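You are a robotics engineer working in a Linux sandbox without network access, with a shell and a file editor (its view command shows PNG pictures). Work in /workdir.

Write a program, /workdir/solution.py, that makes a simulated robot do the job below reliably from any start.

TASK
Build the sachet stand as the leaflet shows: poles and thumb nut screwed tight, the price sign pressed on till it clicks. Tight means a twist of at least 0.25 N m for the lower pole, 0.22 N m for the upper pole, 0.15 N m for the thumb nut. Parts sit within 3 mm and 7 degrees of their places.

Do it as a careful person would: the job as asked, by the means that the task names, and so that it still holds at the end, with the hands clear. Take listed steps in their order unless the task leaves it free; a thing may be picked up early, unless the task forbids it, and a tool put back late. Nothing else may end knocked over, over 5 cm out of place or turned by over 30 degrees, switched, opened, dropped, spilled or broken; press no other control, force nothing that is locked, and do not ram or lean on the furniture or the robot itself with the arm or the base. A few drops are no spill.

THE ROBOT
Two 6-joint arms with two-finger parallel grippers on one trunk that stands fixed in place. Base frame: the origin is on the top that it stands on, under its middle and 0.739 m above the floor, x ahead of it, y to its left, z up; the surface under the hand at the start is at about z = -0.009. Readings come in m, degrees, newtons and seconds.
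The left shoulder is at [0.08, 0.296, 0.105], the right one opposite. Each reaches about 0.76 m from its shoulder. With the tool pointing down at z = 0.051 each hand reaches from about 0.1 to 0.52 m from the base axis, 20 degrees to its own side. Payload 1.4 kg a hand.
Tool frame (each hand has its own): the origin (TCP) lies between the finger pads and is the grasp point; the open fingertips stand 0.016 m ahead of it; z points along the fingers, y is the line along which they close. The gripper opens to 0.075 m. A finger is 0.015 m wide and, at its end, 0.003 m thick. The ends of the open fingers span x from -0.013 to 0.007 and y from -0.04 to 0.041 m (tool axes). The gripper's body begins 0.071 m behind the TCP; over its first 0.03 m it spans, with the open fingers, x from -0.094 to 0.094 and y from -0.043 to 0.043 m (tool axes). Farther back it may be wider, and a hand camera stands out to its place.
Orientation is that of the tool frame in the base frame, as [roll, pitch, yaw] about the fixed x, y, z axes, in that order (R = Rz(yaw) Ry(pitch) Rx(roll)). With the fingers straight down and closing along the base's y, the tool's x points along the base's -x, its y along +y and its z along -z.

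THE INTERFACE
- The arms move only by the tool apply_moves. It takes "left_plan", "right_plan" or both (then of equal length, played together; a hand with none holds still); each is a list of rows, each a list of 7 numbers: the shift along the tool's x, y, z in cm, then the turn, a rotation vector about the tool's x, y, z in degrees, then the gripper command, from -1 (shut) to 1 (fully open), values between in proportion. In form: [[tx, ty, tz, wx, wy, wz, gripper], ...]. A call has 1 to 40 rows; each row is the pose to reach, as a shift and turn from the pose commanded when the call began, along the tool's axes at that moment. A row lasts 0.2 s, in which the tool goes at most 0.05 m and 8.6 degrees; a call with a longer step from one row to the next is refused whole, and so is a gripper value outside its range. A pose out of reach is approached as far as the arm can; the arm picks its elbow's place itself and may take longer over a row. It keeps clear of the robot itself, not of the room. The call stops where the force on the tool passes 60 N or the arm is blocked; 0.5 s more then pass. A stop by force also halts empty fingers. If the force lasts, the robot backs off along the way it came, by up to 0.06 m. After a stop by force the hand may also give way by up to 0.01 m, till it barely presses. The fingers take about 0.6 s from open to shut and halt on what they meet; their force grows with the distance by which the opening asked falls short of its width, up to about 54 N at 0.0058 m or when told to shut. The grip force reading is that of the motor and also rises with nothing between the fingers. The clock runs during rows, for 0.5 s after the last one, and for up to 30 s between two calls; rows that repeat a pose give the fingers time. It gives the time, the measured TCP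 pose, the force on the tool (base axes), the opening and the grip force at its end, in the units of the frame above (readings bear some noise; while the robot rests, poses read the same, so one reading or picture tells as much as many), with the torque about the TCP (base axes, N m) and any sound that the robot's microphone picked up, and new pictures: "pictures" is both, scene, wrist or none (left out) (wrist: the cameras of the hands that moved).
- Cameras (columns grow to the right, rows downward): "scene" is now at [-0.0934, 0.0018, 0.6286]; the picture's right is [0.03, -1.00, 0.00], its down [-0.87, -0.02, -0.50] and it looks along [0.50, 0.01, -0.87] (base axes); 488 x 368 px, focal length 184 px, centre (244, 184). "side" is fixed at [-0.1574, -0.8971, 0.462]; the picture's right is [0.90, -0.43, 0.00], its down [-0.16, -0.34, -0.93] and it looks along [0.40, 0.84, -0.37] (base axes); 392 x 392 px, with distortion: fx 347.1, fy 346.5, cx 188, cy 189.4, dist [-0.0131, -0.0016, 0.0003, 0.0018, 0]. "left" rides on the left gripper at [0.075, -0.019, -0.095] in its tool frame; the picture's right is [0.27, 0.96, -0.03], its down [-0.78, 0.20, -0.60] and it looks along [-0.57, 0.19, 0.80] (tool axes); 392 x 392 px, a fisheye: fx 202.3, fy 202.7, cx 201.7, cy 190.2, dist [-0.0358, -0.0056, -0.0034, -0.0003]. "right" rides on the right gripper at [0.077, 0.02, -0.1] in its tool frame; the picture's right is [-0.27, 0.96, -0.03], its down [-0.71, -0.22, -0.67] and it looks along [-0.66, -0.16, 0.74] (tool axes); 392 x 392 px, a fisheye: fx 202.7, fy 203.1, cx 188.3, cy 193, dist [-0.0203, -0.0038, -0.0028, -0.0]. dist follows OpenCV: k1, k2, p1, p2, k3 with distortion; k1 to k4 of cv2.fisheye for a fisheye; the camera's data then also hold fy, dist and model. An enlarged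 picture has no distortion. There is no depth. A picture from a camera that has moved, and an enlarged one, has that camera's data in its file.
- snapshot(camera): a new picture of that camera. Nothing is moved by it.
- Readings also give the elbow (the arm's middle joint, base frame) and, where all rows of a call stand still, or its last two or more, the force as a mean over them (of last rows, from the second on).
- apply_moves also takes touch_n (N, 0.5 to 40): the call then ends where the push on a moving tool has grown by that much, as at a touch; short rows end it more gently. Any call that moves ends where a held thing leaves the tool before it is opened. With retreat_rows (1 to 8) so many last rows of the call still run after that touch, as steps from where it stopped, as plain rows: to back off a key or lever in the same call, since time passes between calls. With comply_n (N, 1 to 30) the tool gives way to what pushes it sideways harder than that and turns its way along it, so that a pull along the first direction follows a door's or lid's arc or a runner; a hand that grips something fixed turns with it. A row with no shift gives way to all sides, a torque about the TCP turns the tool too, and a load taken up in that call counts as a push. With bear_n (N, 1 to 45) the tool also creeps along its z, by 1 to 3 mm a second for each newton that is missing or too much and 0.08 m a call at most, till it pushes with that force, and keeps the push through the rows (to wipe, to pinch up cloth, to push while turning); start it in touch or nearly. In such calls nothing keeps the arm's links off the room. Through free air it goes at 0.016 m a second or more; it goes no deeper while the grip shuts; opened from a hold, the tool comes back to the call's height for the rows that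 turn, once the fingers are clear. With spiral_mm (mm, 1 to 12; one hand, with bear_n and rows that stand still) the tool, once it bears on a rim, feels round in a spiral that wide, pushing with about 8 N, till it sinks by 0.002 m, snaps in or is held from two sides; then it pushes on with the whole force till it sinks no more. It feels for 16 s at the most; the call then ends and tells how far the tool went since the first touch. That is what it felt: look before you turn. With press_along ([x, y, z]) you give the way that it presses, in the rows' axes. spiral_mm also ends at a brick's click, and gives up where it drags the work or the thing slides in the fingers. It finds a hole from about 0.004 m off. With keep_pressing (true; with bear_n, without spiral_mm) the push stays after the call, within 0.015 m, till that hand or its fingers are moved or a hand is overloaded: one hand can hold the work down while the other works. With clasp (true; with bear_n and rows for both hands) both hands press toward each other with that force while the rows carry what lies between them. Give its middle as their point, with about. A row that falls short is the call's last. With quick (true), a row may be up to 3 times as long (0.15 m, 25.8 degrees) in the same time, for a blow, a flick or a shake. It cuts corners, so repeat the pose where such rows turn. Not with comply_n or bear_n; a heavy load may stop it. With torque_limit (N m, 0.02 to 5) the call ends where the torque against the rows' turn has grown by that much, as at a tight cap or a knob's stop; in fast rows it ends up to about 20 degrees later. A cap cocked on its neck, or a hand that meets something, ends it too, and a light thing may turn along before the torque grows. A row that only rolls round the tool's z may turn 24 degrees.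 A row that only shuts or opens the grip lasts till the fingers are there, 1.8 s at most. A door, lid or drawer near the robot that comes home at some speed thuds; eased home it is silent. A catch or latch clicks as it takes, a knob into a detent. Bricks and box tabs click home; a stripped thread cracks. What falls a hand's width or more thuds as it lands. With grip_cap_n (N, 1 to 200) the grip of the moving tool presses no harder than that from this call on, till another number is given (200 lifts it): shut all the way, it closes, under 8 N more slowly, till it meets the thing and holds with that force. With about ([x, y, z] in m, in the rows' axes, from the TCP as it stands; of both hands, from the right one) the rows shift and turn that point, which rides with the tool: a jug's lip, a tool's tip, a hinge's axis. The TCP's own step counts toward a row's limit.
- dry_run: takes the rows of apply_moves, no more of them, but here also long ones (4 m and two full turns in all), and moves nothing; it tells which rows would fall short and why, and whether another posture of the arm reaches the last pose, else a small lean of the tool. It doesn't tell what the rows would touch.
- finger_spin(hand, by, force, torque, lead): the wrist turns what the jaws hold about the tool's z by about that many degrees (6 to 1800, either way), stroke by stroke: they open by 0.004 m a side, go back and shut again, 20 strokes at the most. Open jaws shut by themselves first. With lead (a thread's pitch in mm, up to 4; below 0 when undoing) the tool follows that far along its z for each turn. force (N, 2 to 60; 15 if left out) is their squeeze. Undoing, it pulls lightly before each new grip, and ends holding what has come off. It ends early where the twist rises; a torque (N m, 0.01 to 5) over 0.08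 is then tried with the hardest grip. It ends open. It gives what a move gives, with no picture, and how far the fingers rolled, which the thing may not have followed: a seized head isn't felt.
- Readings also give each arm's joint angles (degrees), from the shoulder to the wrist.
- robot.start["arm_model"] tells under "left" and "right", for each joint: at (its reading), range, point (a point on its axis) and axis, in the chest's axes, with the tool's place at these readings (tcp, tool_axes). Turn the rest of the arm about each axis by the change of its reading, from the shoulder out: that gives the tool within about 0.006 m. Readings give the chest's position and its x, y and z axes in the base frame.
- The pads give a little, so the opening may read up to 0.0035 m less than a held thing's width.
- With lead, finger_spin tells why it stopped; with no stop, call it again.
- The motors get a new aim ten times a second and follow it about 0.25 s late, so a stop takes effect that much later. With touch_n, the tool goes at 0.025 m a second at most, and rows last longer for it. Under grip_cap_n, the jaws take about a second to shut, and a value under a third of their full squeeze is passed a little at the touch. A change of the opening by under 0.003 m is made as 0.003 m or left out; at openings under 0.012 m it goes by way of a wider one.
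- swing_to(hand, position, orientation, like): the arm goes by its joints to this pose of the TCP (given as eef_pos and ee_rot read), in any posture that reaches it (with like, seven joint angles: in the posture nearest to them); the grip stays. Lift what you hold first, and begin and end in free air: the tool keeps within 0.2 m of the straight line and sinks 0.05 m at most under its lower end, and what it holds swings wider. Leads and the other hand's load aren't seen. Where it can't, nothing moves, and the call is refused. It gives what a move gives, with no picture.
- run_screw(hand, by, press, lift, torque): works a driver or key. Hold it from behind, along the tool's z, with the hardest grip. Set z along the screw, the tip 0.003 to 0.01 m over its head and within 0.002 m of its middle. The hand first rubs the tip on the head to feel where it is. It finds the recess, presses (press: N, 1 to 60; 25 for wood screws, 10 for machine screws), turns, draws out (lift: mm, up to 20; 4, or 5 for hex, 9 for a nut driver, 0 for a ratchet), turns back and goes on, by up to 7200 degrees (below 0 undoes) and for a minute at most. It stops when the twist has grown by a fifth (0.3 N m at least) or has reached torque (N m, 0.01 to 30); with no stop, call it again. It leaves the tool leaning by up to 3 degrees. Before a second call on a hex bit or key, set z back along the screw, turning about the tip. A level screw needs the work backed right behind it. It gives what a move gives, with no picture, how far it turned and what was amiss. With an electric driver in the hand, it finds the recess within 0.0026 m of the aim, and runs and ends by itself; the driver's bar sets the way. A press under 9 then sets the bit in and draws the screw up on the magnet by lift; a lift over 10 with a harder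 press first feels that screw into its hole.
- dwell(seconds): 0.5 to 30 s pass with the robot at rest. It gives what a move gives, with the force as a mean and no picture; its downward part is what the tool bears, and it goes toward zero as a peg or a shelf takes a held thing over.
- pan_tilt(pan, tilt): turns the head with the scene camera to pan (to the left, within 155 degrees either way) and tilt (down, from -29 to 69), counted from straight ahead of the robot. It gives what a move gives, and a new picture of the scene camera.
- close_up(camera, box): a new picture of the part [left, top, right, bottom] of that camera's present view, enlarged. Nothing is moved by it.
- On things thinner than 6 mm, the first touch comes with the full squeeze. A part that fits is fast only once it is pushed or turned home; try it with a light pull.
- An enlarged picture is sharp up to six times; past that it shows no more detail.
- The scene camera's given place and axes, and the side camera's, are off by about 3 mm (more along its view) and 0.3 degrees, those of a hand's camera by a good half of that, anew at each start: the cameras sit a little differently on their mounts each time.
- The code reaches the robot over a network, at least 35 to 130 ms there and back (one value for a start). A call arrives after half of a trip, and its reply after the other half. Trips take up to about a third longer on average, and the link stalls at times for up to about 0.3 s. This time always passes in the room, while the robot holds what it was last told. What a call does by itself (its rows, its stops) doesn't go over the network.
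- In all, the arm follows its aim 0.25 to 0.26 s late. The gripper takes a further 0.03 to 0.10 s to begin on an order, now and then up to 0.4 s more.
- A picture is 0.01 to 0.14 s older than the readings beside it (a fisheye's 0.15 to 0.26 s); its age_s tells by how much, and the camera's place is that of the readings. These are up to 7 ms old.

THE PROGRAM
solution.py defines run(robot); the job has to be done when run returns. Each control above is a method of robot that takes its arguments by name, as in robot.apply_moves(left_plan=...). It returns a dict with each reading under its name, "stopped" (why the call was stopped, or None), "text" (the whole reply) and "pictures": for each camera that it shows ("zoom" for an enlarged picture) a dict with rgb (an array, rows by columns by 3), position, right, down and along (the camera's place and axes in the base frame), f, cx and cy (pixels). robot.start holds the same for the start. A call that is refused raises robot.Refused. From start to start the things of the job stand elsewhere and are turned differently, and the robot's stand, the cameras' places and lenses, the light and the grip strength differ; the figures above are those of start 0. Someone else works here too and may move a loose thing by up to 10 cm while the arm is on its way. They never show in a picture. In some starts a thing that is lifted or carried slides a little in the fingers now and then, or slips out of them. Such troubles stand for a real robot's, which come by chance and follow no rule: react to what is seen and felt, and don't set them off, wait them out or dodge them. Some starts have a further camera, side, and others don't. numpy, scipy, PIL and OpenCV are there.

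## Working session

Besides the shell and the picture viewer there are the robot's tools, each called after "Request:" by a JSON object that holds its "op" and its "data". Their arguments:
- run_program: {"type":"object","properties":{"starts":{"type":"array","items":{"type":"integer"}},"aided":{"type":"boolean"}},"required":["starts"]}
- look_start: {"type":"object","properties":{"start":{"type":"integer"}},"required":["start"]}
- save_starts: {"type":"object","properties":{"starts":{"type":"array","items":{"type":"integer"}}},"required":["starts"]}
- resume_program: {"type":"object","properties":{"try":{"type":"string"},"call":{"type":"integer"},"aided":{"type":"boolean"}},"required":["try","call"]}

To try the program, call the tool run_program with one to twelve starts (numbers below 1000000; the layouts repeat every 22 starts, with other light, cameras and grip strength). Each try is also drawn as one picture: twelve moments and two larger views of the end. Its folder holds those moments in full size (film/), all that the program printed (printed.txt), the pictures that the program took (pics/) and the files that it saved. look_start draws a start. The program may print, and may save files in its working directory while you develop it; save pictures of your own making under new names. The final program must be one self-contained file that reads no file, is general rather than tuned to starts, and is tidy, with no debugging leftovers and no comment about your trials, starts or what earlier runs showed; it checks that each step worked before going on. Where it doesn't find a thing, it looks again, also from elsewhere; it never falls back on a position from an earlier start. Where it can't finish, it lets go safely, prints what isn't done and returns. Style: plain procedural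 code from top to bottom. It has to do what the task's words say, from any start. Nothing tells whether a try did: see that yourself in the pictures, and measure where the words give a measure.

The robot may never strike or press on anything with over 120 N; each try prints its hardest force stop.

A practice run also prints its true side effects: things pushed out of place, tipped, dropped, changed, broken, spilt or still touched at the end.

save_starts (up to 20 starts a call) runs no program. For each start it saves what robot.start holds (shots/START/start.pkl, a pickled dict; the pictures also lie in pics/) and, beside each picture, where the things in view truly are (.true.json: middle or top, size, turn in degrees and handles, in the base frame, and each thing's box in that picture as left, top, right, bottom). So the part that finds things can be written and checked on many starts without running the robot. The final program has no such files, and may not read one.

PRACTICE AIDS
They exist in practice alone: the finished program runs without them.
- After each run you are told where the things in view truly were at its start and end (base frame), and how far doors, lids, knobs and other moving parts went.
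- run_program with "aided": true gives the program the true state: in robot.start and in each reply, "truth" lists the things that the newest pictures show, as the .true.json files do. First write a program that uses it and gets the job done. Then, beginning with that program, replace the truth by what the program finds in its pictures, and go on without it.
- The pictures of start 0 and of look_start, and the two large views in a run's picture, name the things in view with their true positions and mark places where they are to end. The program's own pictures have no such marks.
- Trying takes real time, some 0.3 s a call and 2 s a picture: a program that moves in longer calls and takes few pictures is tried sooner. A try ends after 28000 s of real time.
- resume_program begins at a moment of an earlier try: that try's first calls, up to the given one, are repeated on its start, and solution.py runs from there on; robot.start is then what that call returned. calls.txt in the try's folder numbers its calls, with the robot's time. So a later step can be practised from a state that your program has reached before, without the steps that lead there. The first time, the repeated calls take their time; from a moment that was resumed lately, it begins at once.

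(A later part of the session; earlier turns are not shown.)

```bash
cd /workdir && ls && wc -l src/* dev/*.py && cat build.sh && cat src/h_steps.py
```

```text
__pycache__
build.sh
dev
dv
mont.py
pics
runs
shots
solution.py
src
start0
tmp
    18 src/a_head.py
   157 src/b_geometry.py
   157 src/c_estimate.py
   277 src/d_vision.py
   252 src/f_motion.py
   289 src/g_handling.py
   407 src/h_steps.py
    41 dev/an4.py
    39 dev/batch.py
    41 dev/batch2.py
    49 dev/blobpnp.py
    13 dev/e1.py
     9 dev/e2.py
    21 dev/e3.py
    21 dev/fric.py
    44 dev/geo.py
    48 dev/hx.py
    32 dev/kin0.py
    28 dev/kin1.py
    10 dev/leads.py
    30 dev/lib.py
    16 dev/mosaic0.py
    55 dev/mot0.py
    23 dev/ov6.py
    24 dev/selfc.py
    14 dev/sub.py
    31 dev/t5.py
    15 dev/t6.py
    29 dev/truthcam.py
    86 dev/wrap.py
  2276 total
#!/bin/bash
# usage: build.sh [experiment file]
cd /workdir
if [ -z "$1" ]; then cat src/?_*.py > solution.py; else cat src/?_*.py dev/wrap.py "$@" > solution.py; fi
python -m py_compile solution.py && wc -l solution.py


# ---------------------------------------------------------------- joining

TIP, SHOULDER, PITCH = 232.7, 210.6, 1.25
STACK = {
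    "collar": Record(edges=(42, 32), seat=18, grasps=[low_pinch(0, 0, tilt, 10, 2.5) for tilt in (10, 20, 30)]),
    "lower pole": Record(edges=(42,), thread=38, seat=32, torque=0.25, grasps=[pinch(0, 58, 0, 10, 3)]),
    "upper pole": Record(edges=(116,), thread=112, seat=106, torque=0.22, grasps=[pinch(0, 57, 0, 35, 5)]),
    "hub": Record(edges=(TIP, SHOULDER), seat=180, grasps=[low_pinch(0, 0, 33, 9, 5)]),
    "cover": Record(edges=(TIP, SHOULDER), seat=202, grasps=[low_pinch(1, 0, 33, 12, 1)]),
    "nut": Record(edges=(TIP,), thread=220, seat=SHOULDER, torque=0.15, grasps=[low_pinch(1, 0, 35, 12, 3)]),
    "sign": Record(edges=(TIP,), seat=222.7, grasps=[low_pinch(0, 0, 33, 6, 6)]),
}
STIFFNESS = np.array([1.4, 1.4, 1.4, 0.175, 0.175, 0.175])  # N m per degree
MOUNTED = spread((0.3, 0.3, 0.5), (0.5, 0.5, 4))


def on_axis(height):
    """The foot's frame, raised to a height of the drawings."""
    return where(named("foot")) @ up(height * MM * size())


def height_of(part):
    return relation(part, named("foot"))[0][2, 3] / (MM * size())


def stand():
    """The foot and all that is on it, from the bottom up."""
    built = [part for part in W.parts if part.parent is named("foot") or part.parent is named("hub")]
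    return [named("foot")] + sorted(built, key=height_of)


def outward(arm):
    """The direction from the arm's base to the stand, in degrees about the foot's axis."""
    return heading((on_axis(0) - arm.base.pose)[:, 3]) - heading(on_axis(0)[:, 0])


def sight_stand(cameras, drift=0.3):
    """Measure the top of the stand, which may have drifted by so many mm. False if it isn't there."""
    loosen(named("foot"), spread((drift, drift, 0), 0))
    tops = [part for part in stand() if part.name != "hook"][-2:]
    answers = [look(camera, part, draws=4) for camera in cameras for part in tops]
    return True in answers or False not in answers


def find_stand():
    """Make sure of the stand's place from afar."""
    return sight_stand([W.scene], 1) or sight_stand([W.scene], 6) or lose(named("foot")) or search(named("foot"))


def hover(arm, part, goal):
    """Bring the held part to just over the pose that goal() gives, correcting by sight."""
    if not go_to(arm, up(0.025) @ goal() @ inverse(part.pose)):
        return False
    for lift in (0.01, 0.003):
        if not check_grip(arm, part) or slid(part) or not sight_stand((arm.camera, W.scene)):
            return False
        look(W.scene, part)
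        glide(arm, up(lift) @ goal() @ inverse(part.pose), 0.003, rest=2)
    return check_grip(arm, part)


def spiral(radius, rows=38, loops=3):
    """Small shifts that wind out to the radius and come back to the middle."""
    along = np.linspace(0, 1, rows)
    out, angle = radius * np.interp(along, [0, 0.1, 0.85, 1], [0, 0.4, 1, 0]), 2 * np.pi * (loops * along + W.random.uniform())
    return np.array([shift(x, y, 0) for x, y in zip(out * np.cos(angle), out * np.sin(angle))])


def look_anew(arm, part, tool):
    """Lift the held part off what it has caught on, to this tool pose, and measure both again."""
    glide(arm, tool, 0.002, rest=2)
    if not check_grip(arm, part):
        return False
    look(W.scene, part)
    return sight_stand((arm.camera, W.scene), 1)


def pass_edge(arm, part, spin, edge):
    """Lower the held part over an edge of the stud, feeling round for the hole where it catches."""
    def tool(height):
        return on_axis(edge + height) @ spin @ inverse(part.pose)

    for attempt in range(8):
        if attempt % 2:
            trace(arm, spiral((2.5 + attempt / 2) * MM) @ tool(-4), free=False)
        elif attempt and not look_anew(arm, part, tool(3)):
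            return False
        glide(arm, tool(-5.5), 0.002, free=False)
        dbg('EDGE', part.name, edge, attempt, rel(part, named('foot')), height_of(part))
        if height_of(part) < edge - 2.5:
            return holds(arm, part) or lose(part)
    return False


def rate_turns(arm, tool, angles, opening, lift=0.0):
    """Scores for a tool pose, given in the foot's frame, turned about the stand's axis by each of the angles."""
    tools = on_axis(0) @ turn("z", angles) @ tool
    return rate(arm, tools, stand(), opening, up(lift) @ tools)


def stroke(arm, tool, opening, lift=0.0):
    """The longest run of such turns that the arm can make, clockwise."""
    angles = outward(arm) - heading(-tool[:, 0]) + np.arange(100, -101, -5)
    able = dict(zip(angles, rate_turns(arm, tool, angles, opening, lift) > 0))
    return np.array(max((list(run) for ok, run in itertools.groupby(angles, able.get) if ok), key=len, default=[]))


def thread_on(arm, part, choose):
    """Fetch a part and get it over the stud, turned by the angle that choose() gives. Returns that turn, or None."""
    job = STACK[part.name]
    if not fetch(arm, part, all_round(job.grasps)) or not find_stand():
        return None
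    angles = stroke(arm, up(job.edges[0] * MM * size()) @ inverse(part.pose), span(part), 0.025)
    if not len(angles):
        put_away(arm)
        return None
    spin = turn("z", choose(angles))
    if hover(arm, part, lambda: on_axis(job.edges[0]) @ spin):
        if all(pass_edge(arm, part, spin, edge) for edge in job.edges):
            return spin
        glide(arm, up((job.edges[0] + 20 - height_of(part)) * MM) @ where(arm), 0.003, rest=2)
    return None


def middle_of(angles):
    return angles.mean()


def mount(arm, part, height):
    """Let go of a part that now rides on the stud."""
    spin = turn("z", heading(relation(part, named("foot"))[0][:, 0]))
    let_go(arm, part)
    reset(part, named("foot"), up(height * MM * size()) @ spin, MOUNTED)
    part.play = MOUNTED


def withdraw(arm):
    glide(arm, where(arm) @ shift(0, 0, -0.04), rest=2)


def is_seated(arm, part):
    """Look at a mounted part, and tell whether it is down on its seat."""
    loosen(named("foot"), spread((0.7, 0.7, 0), 0))
    loosen(part, spread((0, 0, 1), 0))
    seen = sight_stand((arm.camera, W.scene))
    dbg('HEIGHT', part.name, seen, height_of(part) - STACK[part.name].seat)
    return seen and height_of(part) < STACK[part.name].seat + 2.5


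def slip_on(arm, name):
    """Put the collar, the hub or the cover on."""
    part, seat = named(name), STACK[name].seat
    if part.parent is not named("foot"):
        spin = thread_on(arm, part, middle_of)
        if spin is None:
            return False
        for _ in range(12):
            height = height_of(part)
            if height < seat + 1.5:
                break
            tool = on_axis(max(height - 12, seat - 3)) @ spin @ inverse(part.pose)
            glide(arm, tool, 0.002, free=False)
            if height_of(part) > max(height - 2, seat + 1.5):
                trace(arm, spiral(2 * MM, 14, 1) @ tool, free=False)
        dbg('SEAT', height_of(part) - seat)
        if name == "hub":
            swivel(arm, wrapped(slot_place(arm) - heading(relation(part, named("foot"))[0][:, 0]), 60))
        mount(arm, part, seat)
        withdraw(arm)
    return is_seated(arm, part)


def swivel(arm, angle):
    """Turn the tool about the stand's axis."""
    tool = up(1 * MM) @ inverse(on_axis(0)) @ where(arm)
    return trace(arm, on_axis(0) @ turn("z", np.linspace(0, angle, int(abs(angle) / 4) + 2)) @ tool, free=False)


def twist(arm):
    """The torque that the tool feels about the stand's axis, against a clockwise turn."""
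    lever = (where(arm) - on_axis(0))[:3, 3]
    return W.reply[arm.name + "_ft_torque"][2] + np.cross(lever, W.reply[arm.name + "_contact_force"])[2]


def bear(arm, tool, force):
    """Aim the motors so that the tool, held at this true pose, presses straight down the stand's axis with the force."""
    q = joints_for(arm.base.pose, tool)
    axes, pivots = joint_axes(link_poses(arm.base.pose, q))
    lead = -force * np.cross(axes, on_axis(0)[:3, 3] - pivots)[:, 2] / STIFFNESS
    aim = np.clip(read_joints(arm, q) + lead, *JOINT_RANGE)
    return send(arm, link_poses(arm.nominal, np.linspace(joints_for(arm.nominal, arm.aim), aim, 3)[[1, 2, 2, 2]])[5])


def tighten(arm, torque):
    """With the hardest grip, turn on by single degrees till the twist is well over the torque. Returns the twist reached."""
    work_fingers(arm, 0, grip_cap_n=200)
    tool, twists = inverse(on_axis(0)) @ where(arm), []
    while len(twists) < 18 and sum(value > torque + 0.17 for value in twists) < 2 and max(twists, default=0) < torque + 0.25:
        bear(arm, on_axis(0) @ turn("z", -1 - len(twists)) @ tool, 8)
        twists.append(twist(arm))
    dbg('TIGHT', np.array(twists), W.reply[arm.name + "_contact_force"])
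    bear(arm, where(arm), 0)
    return max(twists)


def screw_on(arm, name):
    """Put a pole or the nut on its thread, run it down with a light grip that slips once it sits, and tighten it."""
    part, job = named(name), STACK[name]
    if part.parent is not named("foot"):
        spin = thread_on(arm, part, lambda angles: angles[len(angles) // 8])
        if spin is None:
            return False
        glide(arm, on_axis(job.thread - 4) @ spin @ inverse(part.pose), 0.002, free=False)
        dbg('THREAD', height_of(part) - job.thread)
        tool = up((height_of(part) - 3) * MM * size()) @ spin @ inverse(part.pose)
        angles = stroke(arm, tool, span(part))
        angles = angles - 360 * np.round(angles[:1] / 360)
        trace(arm, on_axis(0) @ turn("z", np.r_[0, angles[angles < 0]]) @ tool, free=False)
        mount(arm, part, job.thread - 0.4)
    for count in range(70):
        tool = up(height_of(part) * MM * size()) @ job.grasps[0]
        angles = stroke(arm, tool, span(part))
        if len(angles) < 6:
            return False
        sits = count > 0 and twist(arm) > 0.18 or height_of(part) < job.seat - 0.8
        now = angles.mean() + wrapped(heading(-relation(arm, named("foot"))[0][:, 0]) - angles.mean())
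        set_opening(arm, span(part))
        trace(arm, on_axis(0) @ turn("z", np.linspace(now, angles[0], int(abs(angles[0] - now) / 7) + 2)) @ tool, rest=2)
        if sits or count % 3 == 0:
            loosen(part, spread((0, 0, 0.4), (0, 0, 10)))
            if not sight_stand([arm.camera], 0.5) or height_of(part) > job.thread + 8:
                return False
        if sits and height_of(part) < job.seat + 2.5 and tighten(arm, job.torque) > job.torque + 0.1:
            let_go(arm, part)
            withdraw(arm)
            return is_seated(arm, part)
        set_opening(arm, 0)
        trace(arm, on_axis(0) @ turn("z", angles) @ tool, free=False, grip_cap_n=17 if name == "nut" else 22)
        dbg('TWIST', count, round(twist(arm), 2), 'h', round(height_of(part) - job.seat, 1), len(angles))
        if arm.opening < width_of(part) / 2:
            work_fingers(arm, span(part), grip_cap_n=200)
            withdraw(arm)
            return lose(part)
        swept = angles[0] - angles[-1]
        part.pose = up(-PITCH * MM * swept / 360) @ turn("z", -swept) @ part.pose
    return False


def press_on(arm, name):
    """Put the sign on the stud and press harder and harder till it clicks."""
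    part, seat = named(name), STACK[name].seat
    spin = thread_on(arm, part, middle_of)
    if spin is None:
        return False
    glide(arm, on_axis(seat) @ spin @ inverse(part.pose), 0.002, free=False)
    for force in range(5, 50, 5):
        if "click" in W.reply["text"]:
            break
        bear(arm, on_axis(seat + 1) @ spin @ inverse(part.pose), force)
        dbg('PRESS', force, rel(part, named('foot')), height_of(part)); tell('sign')
    clicked = "click" in W.reply["text"]
    bear(arm, on_axis(seat) @ spin @ inverse(part.pose), 0)
    mount(arm, part, seat)
    withdraw(arm)
    return is_seated(arm, part) and clicked


# ---------------------------------------------------------------- the hooks

HOOK_GRASP = low_pinch(23, 180, 30, 8, 3)
FLOOR, RIM = 4, 22


def pocket(slot, height):
    """A hook's pose in the hub's frame: in the slot at this angle, with its underside at this height."""
    return turn("z", slot) @ shift(19.55 * MM * size(), 0, height * MM * size())


def hook_tool(height):
    """The tool, in the foot's frame, that holds a hook at this height in a slot along the foot's x."""
    return up(STACK["hub"].seat * MM * size()) @ pocket(0, height) @ HOOK_GRASP


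def slot_place(arm):
    """The angle about the foot's axis where a slot is filled, so that the hook can then bring the next slot there."""
    angles = stroke(arm, hook_tool(RIM), 0.026, 0.025)
    return max(angles.mean() - 30, min(angles[-1] + 12, angles.mean())) if len(angles) else outward(arm) + 180


def free_slots():
    taken = [heading(part.pose[:, 0]) for part in W.parts if part.parent is named("hub")]
    return np.array([slot for slot in range(0, 360, 60) if all(abs(wrapped(slot - other)) > 30 for other in taken)])


def hub_angle():
    return heading(named("hub").pose[:, 0])


def leaning(share):
    """The tilt that lets one corner of a hook's head dip into its pocket first."""
    return turn("y", -8 * share) @ turn("x", 6 * share)


def rate_slots(arm):
    return rate_turns(arm, hook_tool(RIM) @ inverse(HOOK_GRASP) @ leaning(1) @ HOOK_GRASP, hub_angle() + free_slots(), 0.026, 0.025)


def sink_hook(arm, hook, slot):
    """Work the held hook's head into the pocket under it and down to the floor."""
    hub = named("hub")

    def tool(height, share=0.0):
        return where(hub) @ pocket(slot, height) @ leaning(share) @ inverse(hook.pose)

    def depth():
        return relation(hook, hub)[0][2, 3] / (MM * size())

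    state = lambda: gap(np.eye(4), inverse(where(hub) @ pocket(slot, RIM)) @ where(hook)) / spread(1, 1)
    for attempt in range(6):
        glide(arm, tool(RIM - 3.5, 1), 0.002, free=False); dbg('HOOK down', state())
        trace(arm, spiral((2.5 + attempt / 3) * MM) @ tool(RIM - 3.5, 1), rest=2, free=False)
        loosen(hub, MOUNTED)
        if not check_grip(arm, hook):
            return False
        for camera in (arm.camera, W.scene):
            look(camera, hub, draws=4)
        dbg('HOOK wiggled', state())
        if depth() < RIM - 0.8:
            trace(arm, spiral(1.5 * MM, 24, 2) @ np.array([tool(RIM - 6 + 2 * share, share) for share in np.linspace(1, 0, 24)]), free=False)
            dbg('HOOK level', state())
            stuck = 0
            while depth() > FLOOR + 1.2 and stuck < 3:
                before = depth()
                trace(arm, spiral((1 + stuck) * MM, 12, 1) @ tool(max(before - 7, FLOOR - 4)), free=False)
                stuck += depth() > before - 1
                dbg('HOOK deeper', state())
            if check_grip(arm, hook) and depth() < FLOOR + 2.5:
                return True
        loosen(hub, MOUNTED)
        if not holds(arm, hook) or not look_anew(arm, hook, tool(RIM + 5, depth() > RIM - 2)) or slid(hook):
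            break
    glide(arm, up(0.02) @ where(arm), rest=2)
    return False


def bring_slot(arm):
    """With the hub in its grasp, the hand turns the nearest free slot to where it is filled, or as near as it can."""
    hub, reach = named("hub"), stroke(arm, relation(arm, named("foot"))[0], 0.026)
    if len(free_slots()) and len(reach):
        reach = reach - 360 * np.round(reach.mean() / 360)
        wanted = wrapped(slot_place(arm) - hub_angle() - free_slots())
        angle = np.clip(wanted[np.argmin(np.abs(wanted - reach.mean()))], reach[-1], reach[0])
        swivel(arm, angle)
        hub.pose = hub.pose @ turn("z", angle)
    loosen(hub, MOUNTED)


def turn_hub(arm):
    """Turn the hub by one of its hooks, or by its rim if it has none."""
    hub = named("hub")
    holds_ = [(part, HOOK_GRASP) for part in W.parts if part.parent is hub] or [(hub, grasp) for grasp in all_round(STACK["hub"].grasps)]
    tools = np.array([where(part) @ grasp for part, grasp in holds_])
    part, grasp = holds_[rate(arm, tools, stand(), span(holds_[0][0])).argmax()]
    set_opening(arm, span(part))
    if go_to(arm, where(part) @ grasp @ shift(0, 0, -0.04)) and sight_stand([arm.camera]):
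        glide(arm, where(part) @ grasp, 0.005)
        work_fingers(arm, 0)
        bring_slot(arm)
        let_go(arm, part)
        withdraw(arm)
        sight_stand((arm.camera, W.scene))


def hang(arm, count):
    """Drop hooks into the hub's slots till it has so many."""
    hub = named("hub")
    if len(free_slots()) <= 6 - count:
        return True
    for _ in range(4):
        if rate_slots(arm).max() < 0 and put_away(arm):
            turn_hub(arm)
    loose = [part for part in W.parts if part.name == "hook" and part.parent is not hub]
    hook = max(loose, key=lambda part: (part.parent is arm, part.found and rate_grasps(arm, part, where(part), HOOK_GRASP[None]).max() + 2))
    if not fetch(arm, hook, HOOK_GRASP[None]) or not find_stand() or rate_slots(arm).max() < 0:
        return False
    off = np.abs(wrapped(hub_angle() + free_slots() - slot_place(arm)))
    slot = free_slots()[np.argmin(off + 360 * (rate_slots(arm) < 0))]
    if not hover(arm, hook, lambda: where(hub) @ pocket(slot, RIM + 1.3) @ leaning(1)) or not sink_hook(arm, hook, slot):
        return False
    reset(hook, hub, pocket(slot, FLOOR), spread((0.3, 0.3, 1), (1, 2, 1)))
    hook.play = spread(0.5, 2)
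    bring_slot(arm)
    let_go(arm, hook)
    withdraw(arm)
    sight_stand((arm.camera, W.scene))
    if not any([look(camera, hook, draws=4) for camera in (arm.camera, W.scene)]):
        return lose(hook)
    dbg('HOOK end', gap(np.eye(4), inverse(pocket(slot, FLOOR)) @ hook.pose) / spread(1, 1))
    return True


# ---------------------------------------------------------------- the job

STEPS = [(slip_on, "collar"), (screw_on, "lower pole"), (screw_on, "upper pole"), (slip_on, "hub"),
         *[(hang, count) for count in range(1, 7)], (slip_on, "cover"), (screw_on, "nut"), (press_on, "sign")]
```

```bash
cd /workdir && cat src/g_handling.py
```

```text
# ---------------------------------------------------------------- handling

HELD = spread((2, 0.3, 2), (1, 5, 1))


def named(name):
    return next(part for part in W.parts if part.name == name)


def up(height):
    return shift(0, 0, height)


def trace(arm, tools, rest=1, **options):
    """Lead the tool through these true poses, one a row, after the fingers have got to their opening."""
    path = joints_for(arm.base.pose, np.array(tools))
    if np.isnan(path).any():
        return False
    sense, arm.sense = arm.sense, np.clip(arm.sense + (path[-1] - true_joints(arm, arm.q)) / 0.3, -1, 1)
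    path, arm.sense = [read_joints(arm, q) for q in path], sense
    return follow(arm, [arm.q] * (arm.grip != arm.gripped) + path, rest, **options)


def glide(arm, goal, stride=0.008, rest=1, **options):
    """Move the tool in a straight line to a true pose."""
    start = where(arm)
    step = gap(start, goal)
    count = int(max(norm(step[:3]) / stride, norm(step[3:]) / (4 * DEG))) + 1
    return trace(arm, [nudged(start, step * k / count) for k in range(1, count + 1)], rest, **options)


def settle(arm, goal, tolerance):
    """Correct what friction has left of the way to the goal. False if the tool stays far off."""
    for _ in range(2):
        if norm(gap(where(arm), goal)[:3]) > tolerance:
            glide(arm, goal)
    return norm(gap(where(arm), goal)[:3]) < 3 * tolerance


def set_opening(arm, width):
    arm.grip = float(np.clip(2 * width / 0.075 - 1, -1, 1))


def work_fingers(arm, width, **options):
    set_opening(arm, width)
    send(arm, [arm.aim] * 2, **options)


def pinch(x, z, azimuth, tilt, depth):
    """Tool pose in a part's frame: the fingers close across the point (x, 0, z), which lies depth beyond the TCP (mm)."""
    return shift(x * MM, 0, z * MM) @ turn("z", azimuth) @ turn("y", 180 - tilt) @ shift(0, 0, -depth * MM)


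def low_pinch(x, azimuth, tilt, depth, gap_mm):
    """A pinch whose fingertips stay so far above the part's underside."""
    return pinch(x, gap_mm + (16 - depth) * np.cos(tilt * DEG) + 7 * abs(np.sin(tilt * DEG)), azimuth, tilt, depth)


def rate(arm, tools, spared, opening, *others):
    """How good each tool pose is, together with its others, from the distance to joint stops and obstacles; below 0 if it won't do."""
    q = joints_for(arm.base.pose, np.array([tools, *others]))
    margin = joint_margin(q - W.x[arm.offset]).min(0)
    for barred in arm.barred:
        margin[np.abs(q - barred).max(2).min(0) < 9] = 0
    score, able = np.full(len(tools), -1.0), np.flatnonzero(margin > 2.5)
    if len(able):
        room, floor, own = (value.reshape(len(q), -1).min(0) for value in
                            clearance(arm, q[:, able].reshape(-1, 6), obstacles(arm, spared, True), opening, load=False))
        ease = np.minimum(margin[able], 12) / 12 + 1 - np.abs(q[0, able, 4:]).sum(1) / 250
        space = np.minimum(np.minimum(room, (own + 0.02) * 0.3), 0.015) / 0.005
        score[able] = np.where((room > 2 * MM) & (floor > 0) & (space > 0), ease + space, -1)
    return score


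def all_round(grasps):
    return (turn("z", np.arange(0, 360, 15))[:, None] @ np.array(grasps)).reshape(-1, 4, 4)


def grasps_of(part):
    """Every way to take the part off the table."""
    if part.name == "hook":
        return np.array([low_pinch(35, azimuth, tilt, 8, 3) for azimuth in (0, 180) for tilt in (-25, -12, 0, 12, 25)])
    if part.name.endswith("pole"):
        aslant = [pinch(2 * np.sign(tilt), 56, 0, tilt, 11) for tilt in (-60, -55, -50, 55, 60, 65)]
        across = [pinch(0, 40, 0, tilt, 7) for tilt in (-110, -90, -70, 70, 90, 110)]
        return all_round([pinch(0, 58, 0, tilt, 8) for tilt in (0, 15, 30)] + aslant + across)
    return all_round([low_pinch(0, 0, tilt, 11, max(1.5, part.kind.height / MM - 15)) for tilt in (-20, 0, 15, 30)])


def span(part):
    """How wide the fingers open for the part."""
    return min(0.075, width_of(part) + 0.018)


def rate_grasps(arm, part, poses, grasps):
    """Scores, poses by grasps, for taking the part where it would lie."""
    poses = np.reshape(poses, (-1, 1, 4, 4))
    tools = poses @ grasps
    score, level = np.full(tools.shape[:2], -1.0), (np.abs(tools[..., 2, 1]) < 0.1) & (tools[..., 2, 2] < -0.35)
    score[level] = rate(arm, tools[level], [part], span(part), standoff(part, poses, tools, 0.05)[level], up(0.035) @ tools[level])
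    return score


def lying(part):
    return shift(-part.kind.middle[2] * size(), 0, part.kind.solids[0].half[0] * size()) @ turn("y", 90)


def free_places(part, rest, count):
    """Poses on bare table, between the arms, where the part could rest in this way."""
    spots = W.random.uniform([0.15, -0.32, 0], [0.42, 0.32, 0], (40 * count, 3)) + [0, 0, W.table.pose[2, 3] + 0.005]
    room = distance_to(things([part]) + MAST, spots) - (part.kind.radius if rest[2, 2] < 0.5 or part.name == "hook" else 0.025)
    spots = spots[np.argsort(-np.minimum(room, 0.03), kind="stable")[:count]]
    centred = shift(*-carry(rest, part.kind.middle[None])[0, :2], 0) @ rest
    return np.array([where(W.table) @ shift(x, y, 0) @ turn("z", W.random.uniform(0, 360)) @ centred for x, y, _ in spots])


def best_transfer(part, pose, places, worth):
    """The best way to move the part from a pose to each of the places, as (score, arm, grasp, place), best first."""
    options = []
    for arm in W.arms:
        grasps = grasps_of(part)
        here = rate_grasps(arm, part, pose, grasps)[0]
        some = [k for k in np.argsort(-here - W.random.uniform(0, 1, len(here)))[:12] if here[k] > 0]
        if some:
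            score = np.minimum(np.minimum(rate_grasps(arm, part, places, grasps[some]), here[some]), worth[:, None])
            options += [(row.max(), arm, grasps[some[row.argmax()]], place) for row, place in zip(score, places) if row.max() > 0]
    return sorted(options, key=lambda option: -option[0])


def plan_transfer(part, arm, finals):
    """The first move of those that bring the part to where the arm can take it by one of the final grasps."""
    goals = free_places(part, np.eye(4), 160)
    worth = rate_grasps(arm, part, goals, finals[::1 + len(finals) // 9]).max(1)
    goals, worth = goals[worth > 2], worth[worth > 2]
    options = best_transfer(part, where(part), goals, worth)[:1]
    if options and options[0][0] > 3.5:
        return options[0]
    rests = [np.eye(4)] if where(part)[2, 2] > 0.5 or part.name == "hook" else [lying(part)]
    halts = np.vstack([free_places(part, rest, 60) for rest in rests])
    for score, mover, grasp, place in best_transfer(part, where(part), halts, np.full(len(halts), 9))[:30]:
        if options and max(option[0] for option in options) >= min(score - 0.5, 3.4):
            break
        options += [(min(score, onward[0]) - 0.5, mover, grasp, place) for onward in best_transfer(part, place, goals, worth)[:1]]
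    return max(options, key=lambda option: option[0], default=None)


def go_to(arm, tool):
    """Travel to a true pose; one that can't be got to is barred from then on."""
    q = joints_for(arm.base.pose, tool)
    if joint_margin(q) < -8:
        return False
    if not travel(arm, q):
        arm.barred.append(q)
        return False
    return True


def check_grip(arm, part):
    """See how the part sits in the fingers, where it may have slid. False if it has left them."""
    if not holds(arm, part):
        return lose(part)
    loosen(part, HELD / 5)
    if not look(arm.camera, part, draws=4):
        look(arm.camera, part, 3 * HELD, 30)
    return True


def slid(part):
    """Whether the held part has moved so far in the fingers that it has to be taken anew."""
    off = gap(np.eye(4), part.pose @ part.grasp)
    return norm(off[:3]) > 5 * MM or part.pose[:3, 2] @ part.grasp[2, :3] < np.cos(9 * DEG)


def let_go(arm, part):
    """Take the load off the arm, then open the fingers: first a little, so that they steady the part, then wide."""
    send(arm, [read_pose(W.reply, arm.name)] * 2)
    work_fingers(arm, max(width_of(part) + 4 * MM, 0.0125))
    work_fingers(arm, span(part))


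def pick(arm, part, grasp):
    """Take the part off the table by this grasp and lift it."""
    set_opening(arm, span(part))
    if not go_to(arm, standoff(part, where(part), where(part) @ grasp, 0.05)):
        return False
    if look(arm.camera, part, draws=6) is False:
        return lose(part)
    glide(arm, standoff(part, where(part), where(part) @ grasp, 0.02), rest=2)
    if not look(arm.camera, part, draws=2):
        return lose(part)
    glide(arm, where(part) @ grasp, 0.005)
    if not settle(arm, where(part) @ grasp, 1.2 * MM):
        arm.barred.append(true_joints(arm, arm.q))
        return False
    work_fingers(arm, 0)
    attach(part, arm, spread((0.7, 0.8, 0.5), 0.8))
    off = gap(np.eye(4), part.pose @ grasp)
    part.pose, part.play, part.grasp = nudged(np.eye(4), off * [1, 0, 1, 0, 1, 0]) @ inverse(grasp), HELD, grasp
    if not holds(arm, part):
        work_fingers(arm, span(part))
    glide(arm, up(0.035) @ where(arm), rest=2)
    return check_grip(arm, part)


def set_down(arm, part, place):
    """Put the held part on the table at this pose and take the hand away."""
    if not go_to(arm, up(0.03) @ place @ inverse(part.pose)) or not check_grip(arm, part):
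        return False
    look(W.scene, part)
    glide(arm, up(0.005) @ place @ inverse(part.pose))
    glide(arm, up(-0.002) @ place @ inverse(part.pose), 0.002, free=False)
    place = shift(*(where(part) - place)[:2, 3], 0) @ place
    let_go(arm, part)
    reset(part, W.table, inverse(where(W.table)) @ place, spread((2, 2, 0.2), (0.1, 0.1, 3)))
    part.play = LYING
    glide(arm, standoff(part, place, where(arm), 0.05), rest=2)
    return look(arm.camera, part, draws=6) or lose(part)


def standoff(part, poses, tools, distance):
    """Tool poses so far short of a grasp: over a low part, and beside a standing pole."""
    tall = (poses[..., 2:3, 2:3] > 0.5) & part.name.endswith("pole")
    return np.where(tall, tools @ shift(0, 0, -1.4 * distance), up(distance) @ tools)


def width_of(part):
    return (0.0075 if part.name == "hook" else 2 * part.kind.solids[0].half[0]) * size()


def holds(arm, part):
    return part.parent is arm and abs(arm.opening + 1.5 * MM - width_of(part)) < 3.5 * MM


def lose(part):
    """The part is no longer where it was thought to be."""
    attach(part, W.table, spread(0, 0))
    part.found, part.play = False, LYING
    return False


def fetch(arm, part, finals):
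    """Get the part into the arm's hand by one of the final grasps, after moving it about on the table if need be."""
    if part.parent is arm and check_grip(arm, part) and not slid(part):
        return True
    for attempt in range(24):
        if not all(map(put_away, W.arms)) or not (part.found or search(part)):
            return False
        scores = rate_grasps(arm, part, where(part), finals)[0]
        plan = None if scores.max() > 2.2 else plan_transfer(part, arm, finals)
        if plan is None or plan[0] < scores.max():
            plan = scores.max(), arm, finals[scores.argmax()], None
        score, mover, grasp, place = plan
        dbg('PLAN', part.name, round(score, 1), mover.name, grasp[2, 2].round(2), place is not None and np.r_[place[:3, 3], place[2, 2]])
        poses = [where(part)] + [place] * (place is not None)
        if score < 0 or not park(other_arm(mover)) or not all(allowed(mover, pose @ grasp) for pose in poses):
            continue
        if (attempt > 12 or recheck(poses[-1][:3, 3] if len(poses) > 1 else np.ones(2))) and pick(mover, part, grasp):
            if place is not None:
                set_down(mover, part, place)
            elif not slid(part):
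                return True
    return False


def put_away(arm):
    """Set down whatever the arm holds, on any bare spot that it can get to."""
    for part in W.parts:
        for _ in range(6):
            if part.parent is arm and check_grip(arm, part):
                rests = [np.eye(4)] + [lying(part)] * part.name.endswith("pole")
                spin = turn("z", 0 if part.name == "hook" else 90 - heading(part.pose[1]))
                places = np.vstack([free_places(part, rest, 80) for rest in rests]) @ spin
                place = places[rate_grasps(arm, part, places, inverse(part.pose)[None]).argmax()]
                if allowed(arm, place @ inverse(part.pose)):
                    set_down(arm, part, place)
    return not any(part.parent is arm for part in W.parts)


def recheck(spot):
    """Look whether the loose parts round a spot, and the tall one, are still where they were."""
    for part in W.parts:
        if part.found and part.parent is W.table and part.name != "foot":
            if (norm(where(part)[:2, 3] - spot[:2]) < 0.15 or part.name == "upper pole") and look(W.scene, part, draws=2) is False:
                lose(part)
                search(part)
                return False
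    return True
```

```bash
cd /workdir && cat src/f_motion.py
```

```text
# ---------------------------------------------------------------- moving

def beads(link, start, end, radius, count):
    return [(link, *point, radius) for point in np.linspace(start, end, count)]


def finger_beads():
    rows = [(13, -3, 2, 3), (8, -8, 3, 3), (2, -13, 4, 3.2), (-6, -19, 4, 4), (-16, -26, 4, 5.5), (-28, -35, 4, 7.5), (-44, -50, 4, 10)]
    return np.array([(x, radius * 0.7 - 0.6, z, radius) for z, back, count, radius in rows for x in np.linspace(7 - radius, back, count)]) * MM


FINGER_BEADS = finger_beads()
ARM_BEADS = np.array(
    beads(1, (0, 0, 70), (0, 0, 264), 55, 5) + beads(2, (30, 0, 45), (245, 0, 60), 52, 6) + beads(3, (0, 0, -40), (0, 0, -74), 44, 2)
    + beads(3, (35, 0, -70), (60, 0, -70), 40, 2) + beads(5, (-44, 0, -170), (-44, 0, -105), 35, 4)
    + beads(5, (0, 0, -125), (60, 0, -118), 16, 4) + beads(5, (88, -18, -110), (88, 18, -110), 23, 2)
    + [bead for x in (-84, -57, -30, -4) for bead in beads(5, (x, -44, -73), (x, 44, -73), 17, 5)])
OPEN_HAND = [(5, body) for body in hand_solids(75, 3)]
MAST = [(np.eye(4), disc(50, 0, 100), 1), (shift(0, 0, 0.1) @ turn("y", -14), disc(30, 0, 600), 1)]


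def things(spared):
    """What stands on and round the table, as (pose, body, growth)."""
    return [(where(W.table) @ T, body, 1) for T, body in W.scenery] + [
        (where(part), body, size()) for part in W.parts for body in part.kind.bodies
        if part.found and not any(part is other for other in spared)]


def obstacles(arm, spared, parked=False):
    """Everything that this arm must not touch; the other arm is taken where it is, or else as parked."""
    bodies = things([*spared] + [part for part in W.parts if part.parent is arm])
    other = other_arm(arm)
    links = link_poses(other.base.pose, parking(other) if parked else true_joints(other, other.q))
    return bodies + [(links[k], body, 1) for k, body in ARM_SOLIDS + OPEN_HAND]


def distance_to(bodies, points):
    nearest = np.full(points.shape[:-1], np.inf)
    for T, body, growth in bodies:
        off = np.abs((points - T[..., None, :3, 3]) @ T[..., :3, :3] - body.middle * growth)
        x, y, z = (np.hypot(off[..., 0], off[..., 1]), 0, off[..., 2]) if body.turned else np.moveaxis(off, -1, 0)
        x, y, z = (value - half * growth for value, half in zip((x, y, z), body.half))
        outside = np.sqrt(np.maximum(x, 0) ** 2 + np.maximum(y, 0) ** 2 + np.maximum(z, 0) ** 2)
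        nearest = np.minimum(nearest, outside + np.minimum(np.maximum(np.maximum(x, y), z), 0))
    return nearest


def clearance(arm, q, bodies, opening=None, load=True):
    """For each set of true joint angles, the least distance to the bodies, to the table and to the robot itself."""
    links = link_poses(arm.base.pose, np.atleast_2d(q))
    finger = FINGER_BEADS + [0, (arm.opening if opening is None else opening) / 2, 0, 0]
    hand = [finger, finger * [1, -1, 1, 1]]
    for part in W.parts:
        if part.parent is arm and load:
            points = carry(scaled(part.pose), part.kind.corners[::max(3, len(part.kind.corners) // 24) | 1])
            hand.append(np.c_[points, np.zeros(len(points))])
    groups = [(k, ARM_BEADS[ARM_BEADS[:, 0] == k, 1:] * MM) for k in (1, 2, 3, 5)] + [(5, np.vstack(hand))]
    points = np.concatenate([carry(links[k], group[:, :3]) for k, group in groups], axis=1)
    radii, wrist = np.concatenate([group[:, 3] for _, group in groups]), (ARM_BEADS[:, 0] < 3).sum()
    own = distance_to(MAST, points)
    own[:, wrist:] = np.minimum(own[:, wrist:], distance_to([(links[k], body, 1) for k, body in ARM_SOLIDS[:2]], points[:, wrist:]))
    return [(distance - radii).min(1) for distance in (distance_to(bodies, points), points[..., 2] - W.table.pose[2, 3], own)]


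def other_arm(arm):
    return W.arms[arm is W.arms[0]]


def true_joints(arm, q):
    return q + joint_errors(arm, q) @ W.x


def read_joints(arm, q):
    """What the motors read when the joints truly stand at q."""
    return q - joint_errors(arm, q) @ W.x


def order(control, **arguments):
    """Run one of the robot's controls and take in its readings."""
    W.reply = getattr(W.robot, control)(**arguments)
    for arm in W.arms:
        note_joints(arm, joints_for(arm.nominal, read_pose(W.reply, arm.name)))
        arm.opening = W.reply[arm.name + "_grip_width"]
    return W.reply


def send(arm, aims, **options):
    """Command the tool through these poses, one a row where a row can go so far. False if the robot stopped on the way."""
    aims = list(aims)
    while aims:
        rows, row = [], np.zeros(6)
        while aims and len(rows) < 40 and norm(row[3:]) < 140 * DEG:
            step = gap(np.eye(4), inverse(arm.aim) @ aims[0]) - row
            excess = max(1, norm(step[:3]) / 0.045, norm(step[3:]) / (8 * DEG))
            row, aims = row + step / excess, aims if excess > 1 else aims[1:]
            rows.append([*(row[:3] * 100).tolist(), *(row[3:] / DEG).tolist(), arm.grip])
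        arm.aim, arm.gripped = arm.aim @ nudged(np.eye(4), row), arm.grip
        reply = order("apply_moves", **{arm.name + "_plan": rows}, **options)
        if reply["stopped"] or "out of reach" in reply["text"]:
            short = norm((read_pose(reply, arm.name) - arm.aim)[:3, 3]) > 0.02
            relax(arm)
            if reply["stopped"] or short:
                return False
    return True


def between(arm, start, end, stride, swivel):
    """Joint angles from start (left out) to end, such that the tool goes so far (m, degrees) at most from one to the next."""
    tools = link_poses(arm.nominal, np.linspace(start, end, 13))[5]
    steps = np.array([gap(A, B) for A, B in zip(tools, tools[1:])])
    count = 12 * max(norm(steps[:, :3], axis=1).max() / stride, norm(steps[:, 3:], axis=1).max() / (swivel * DEG))
    return np.linspace(start, end, int(max(count, np.abs(end - start).max() / (1.5 * swivel))) + 2)[1:]


def follow(arm, path, rest=1, free=True, **options):
    """Lead the motors along a path of joint angles, aiming as far ahead of it as their friction holds them back."""
    start = last = arm.q
    lead, sense, aims = joints_for(arm.nominal, arm.aim) - start, np.zeros(6), []
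    for q in path:
        going, (back, forth) = np.abs(q - last) > 0.08, friction(arm, q)
        sense, last = np.where(going, np.sign(q - last), sense), np.where(going, q, last)
        lead = np.where(going, np.where(sense > 0, forth, back), lead)
        aims.append(np.clip(q + lead, *JOINT_RANGE))
    if not send(arm, link_poses(arm.nominal, np.array(aims + aims[-1:] * rest))[5], **options):
        return False
    short = np.clip(path[-1] - arm.q, -0.4, 0.4)
    if free and rest and not options and norm(W.reply[arm.name + "_contact_force"]) < 6:
        arm.drag = np.clip(arm.drag + np.array([sense < 0, sense > 0]) * short * 0.5, -0.7, 0.7)
    return True


def raised(arm, q, rise, back=0):
    """Joint angles that lift the tool from q and draw it back along its fingers, as far as the stops allow."""
    q = joints_for(arm.nominal, shift(0, 0, rise) @ link_poses(arm.nominal, q)[5] @ shift(0, 0, -back))
    return np.clip(q, JOINT_RANGE[0] + 3 + W.x[arm.offset], JOINT_RANGE[1] - 3 + W.x[arm.offset])


def route(arm, goal):
    """Stops for the true joint angles on a way to the goal that keeps clear of everything, or None."""
    ends, bodies = np.array([true_joints(arm, arm.q), goal]), obstacles(arm, ())
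    tight, places = np.array(clearance(arm, ends, bodies)) - 1.5 * MM, link_poses(arm.nominal, ends)[5][:, :3, 3]

    def clear(*stops):
        path = np.vstack([between(arm, a, b, 0.02, 8) for a, b in zip(stops, stops[1:])])
        away = norm(link_poses(arm.nominal, path)[5][:, None, :3, 3] - places, axis=2)
        wanted = (np.minimum(tight[:, None], 12 * MM) + 0.15 * np.maximum(away - 0.04, 0)).min(2)
        wanted[2] = min(tight[2].min(), 15 * MM)
        return (clearance(arm, path, bodies) >= np.minimum(wanted, 22 * MM)).all()

    def exits(q):
        ways = [raised(arm, q, *way) for way in ((0.04, 0), (0, 0.06), (0.1, 0), (0.05, 0.09), (0.2, 0))]
        ways += [q - [0, lift, 0, 0, 0, 0] for lift in (15, 30)]
        return [q] + [way for way in ways if joint_margin(way) > -5 and clear(q, way)]

    pairs = sorted(itertools.product(*map(exits, ends)), key=lambda pair: norm(pair - ends))
    for attempt in range(len(pairs) + 80):
        stops = list(pairs[attempt % len(pairs)])
        if attempt >= len(pairs):
            tucked = W.random.uniform([0, -35, 55, 30, 0, 0], [0, 10, 110, 85, 0, 0])
            stops[1:1] = [tucked + stop * [1, 0, 0, 0, 0, 1] for stop in stops]
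        if clear(*stops):
            stops = [ends[0], *stops, goal]
            return [b for a, b in zip(stops, stops[1:]) if np.abs(a - b).max() > 0] or [goal]
    return None


def travel(arm, goal, rest=3):
    """Bring the arm through free air to these true joint angles."""
    stops = route(arm, goal)
    if stops is None:
        return False
    stops = [read_joints(arm, stop) for stop in stops]
    return follow(arm, np.vstack([between(arm, a, b, 0.032, 5) for a, b in zip([arm.q] + stops, stops)]), rest)


def parking(arm):
    """Joint angles that fold the arm out of the other's way."""
    return np.array([-12.0, -25, 85, 80, 0, 0])


def add_part(name, pose):
    W.parts.append(add_frame(W.table, pose, spread((6, 6, 0.2), (0.1, 0.1, 6)), name=name, kind=KINDS[name], found=True, play=LYING))
    return W.parts[-1]


LYING = spread((2, 2, 0), (0, 0, 3))


def calibrate(arm, views):
    """Look at the coloured parts from very different postures, which shows the errors of the arm and of its camera."""
    random, done = np.random.default_rng(1), [true_joints(arm, arm.q)]
    parts = [part for part in W.parts if part.found and part.kind.colour in HUES and part.name != "nut"]
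    places = np.array([where(part)[:3, 3] for part in parts])
    q = random.uniform([-80, -20, 60, 20, -45, -110], [5, 40, 125, 85, 45, 110], (3000, 6)) * [arm.side, 1, 1, 1, 1, 1]
    tools = link_poses(arm.base.pose, q)[5]
    seen = carry(inverse(tools @ arm.camera.pose), places)
    distance = norm(seen, axis=2)
    good = (seen[..., 2] > 0.7 * distance) & (seen[..., 1] < -0.05 * distance) & (distance < 0.42)
    keep = np.argsort(-np.minimum(good.sum(1), 4) * (tools[:, 2, 3] > 0.1), kind="stable")[:250]
    keep = keep[np.min(clearance(arm, q[keep], obstacles(arm, ())), axis=0) > 0.055]
    for _ in range(3 * views):
        novelty = np.min([norm((q[keep] - other) * [1, 2, 1, 1, 1.5, 0.6], axis=1) for other in done], axis=0)
        best = keep[np.argmax(novelty * np.minimum(good[keep].sum(1), 4))]
        keep = keep[keep != best]
        if len(done) <= views and travel(arm, q[best]):
            done.append(q[best])
            for k in sorted(np.flatnonzero(good[best]), key=lambda k: (parts[k].name == "hook", distance[best, k]))[:4]:
                look(arm.camera, parts[k], draws=8 * (len(done) < 4))


def friction(arm, q):
    """By how many degrees each joint trails its aim at q, going backward and going forward."""
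    reach = 0.79 * np.sin(q[1] * DEG) + 0.5 * np.sin((q[1] + q[2] - 14) * DEG)
    hand = 0.13 * np.sin((180 - q[1] - q[2] - q[3]) * DEG)
    band = [0.3, 0.3 + 0.9 * abs(reach + hand), 0.95, 0.5 + 5.5 * abs(hand), 0.62 + 0.7 * abs(np.sin(q[4] * DEG)), 0.52]
    return np.outer([-1, 1], band) - [0, 0.05, 0.15, 0, 0, 0] + arm.drag


def relax(arm):
    """Command the pose that the tool has got to, so that it presses on nothing."""
    pose = read_pose(W.reply, arm.name)
    if "now the measured" not in W.reply["text"]:
        order("swing_to", hand=arm.name, position=W.reply[arm.name + "_eef_pos"], orientation=W.reply[arm.name + "_ee_rot"])
    arm.aim = pose


def park(arm):
    return np.abs(true_joints(arm, arm.q) - parking(arm)).max() < 3 or travel(arm, parking(arm), 0)


def allowed(arm, tool):
    """Whether the robot lets the tool go to a true pose near its own body; a pose that it refuses is barred from then on."""
    q = joints_for(arm.base.pose, tool)
    if clearance(arm, q, [])[2][0] > 0.05:
        return True
    steps = [gap(np.eye(4), inverse(arm.aim) @ T) for T in link_poses(arm.nominal, np.linspace(arm.q, read_joints(arm, q), 7))[5]]
    rows = [[*(step[:3] * 100).tolist(), *(step[3:] / DEG).tolist(), arm.grip] for step in steps[1:]]
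    try:
        answer = W.robot.dry_run(**{arm.name + "_plan": rows})["text"]
    except W.robot.Refused:
        return True
    if "last pose" in answer and "body" in answer:
        arm.barred.append(q)
        return False
    return True


def lookout(arm):
    """Joint angles that leave the head a good view of the table."""
    return np.array([-15.0 if arm.side > 0 else 0.0, 0, 60, 80, 0, 0])
```

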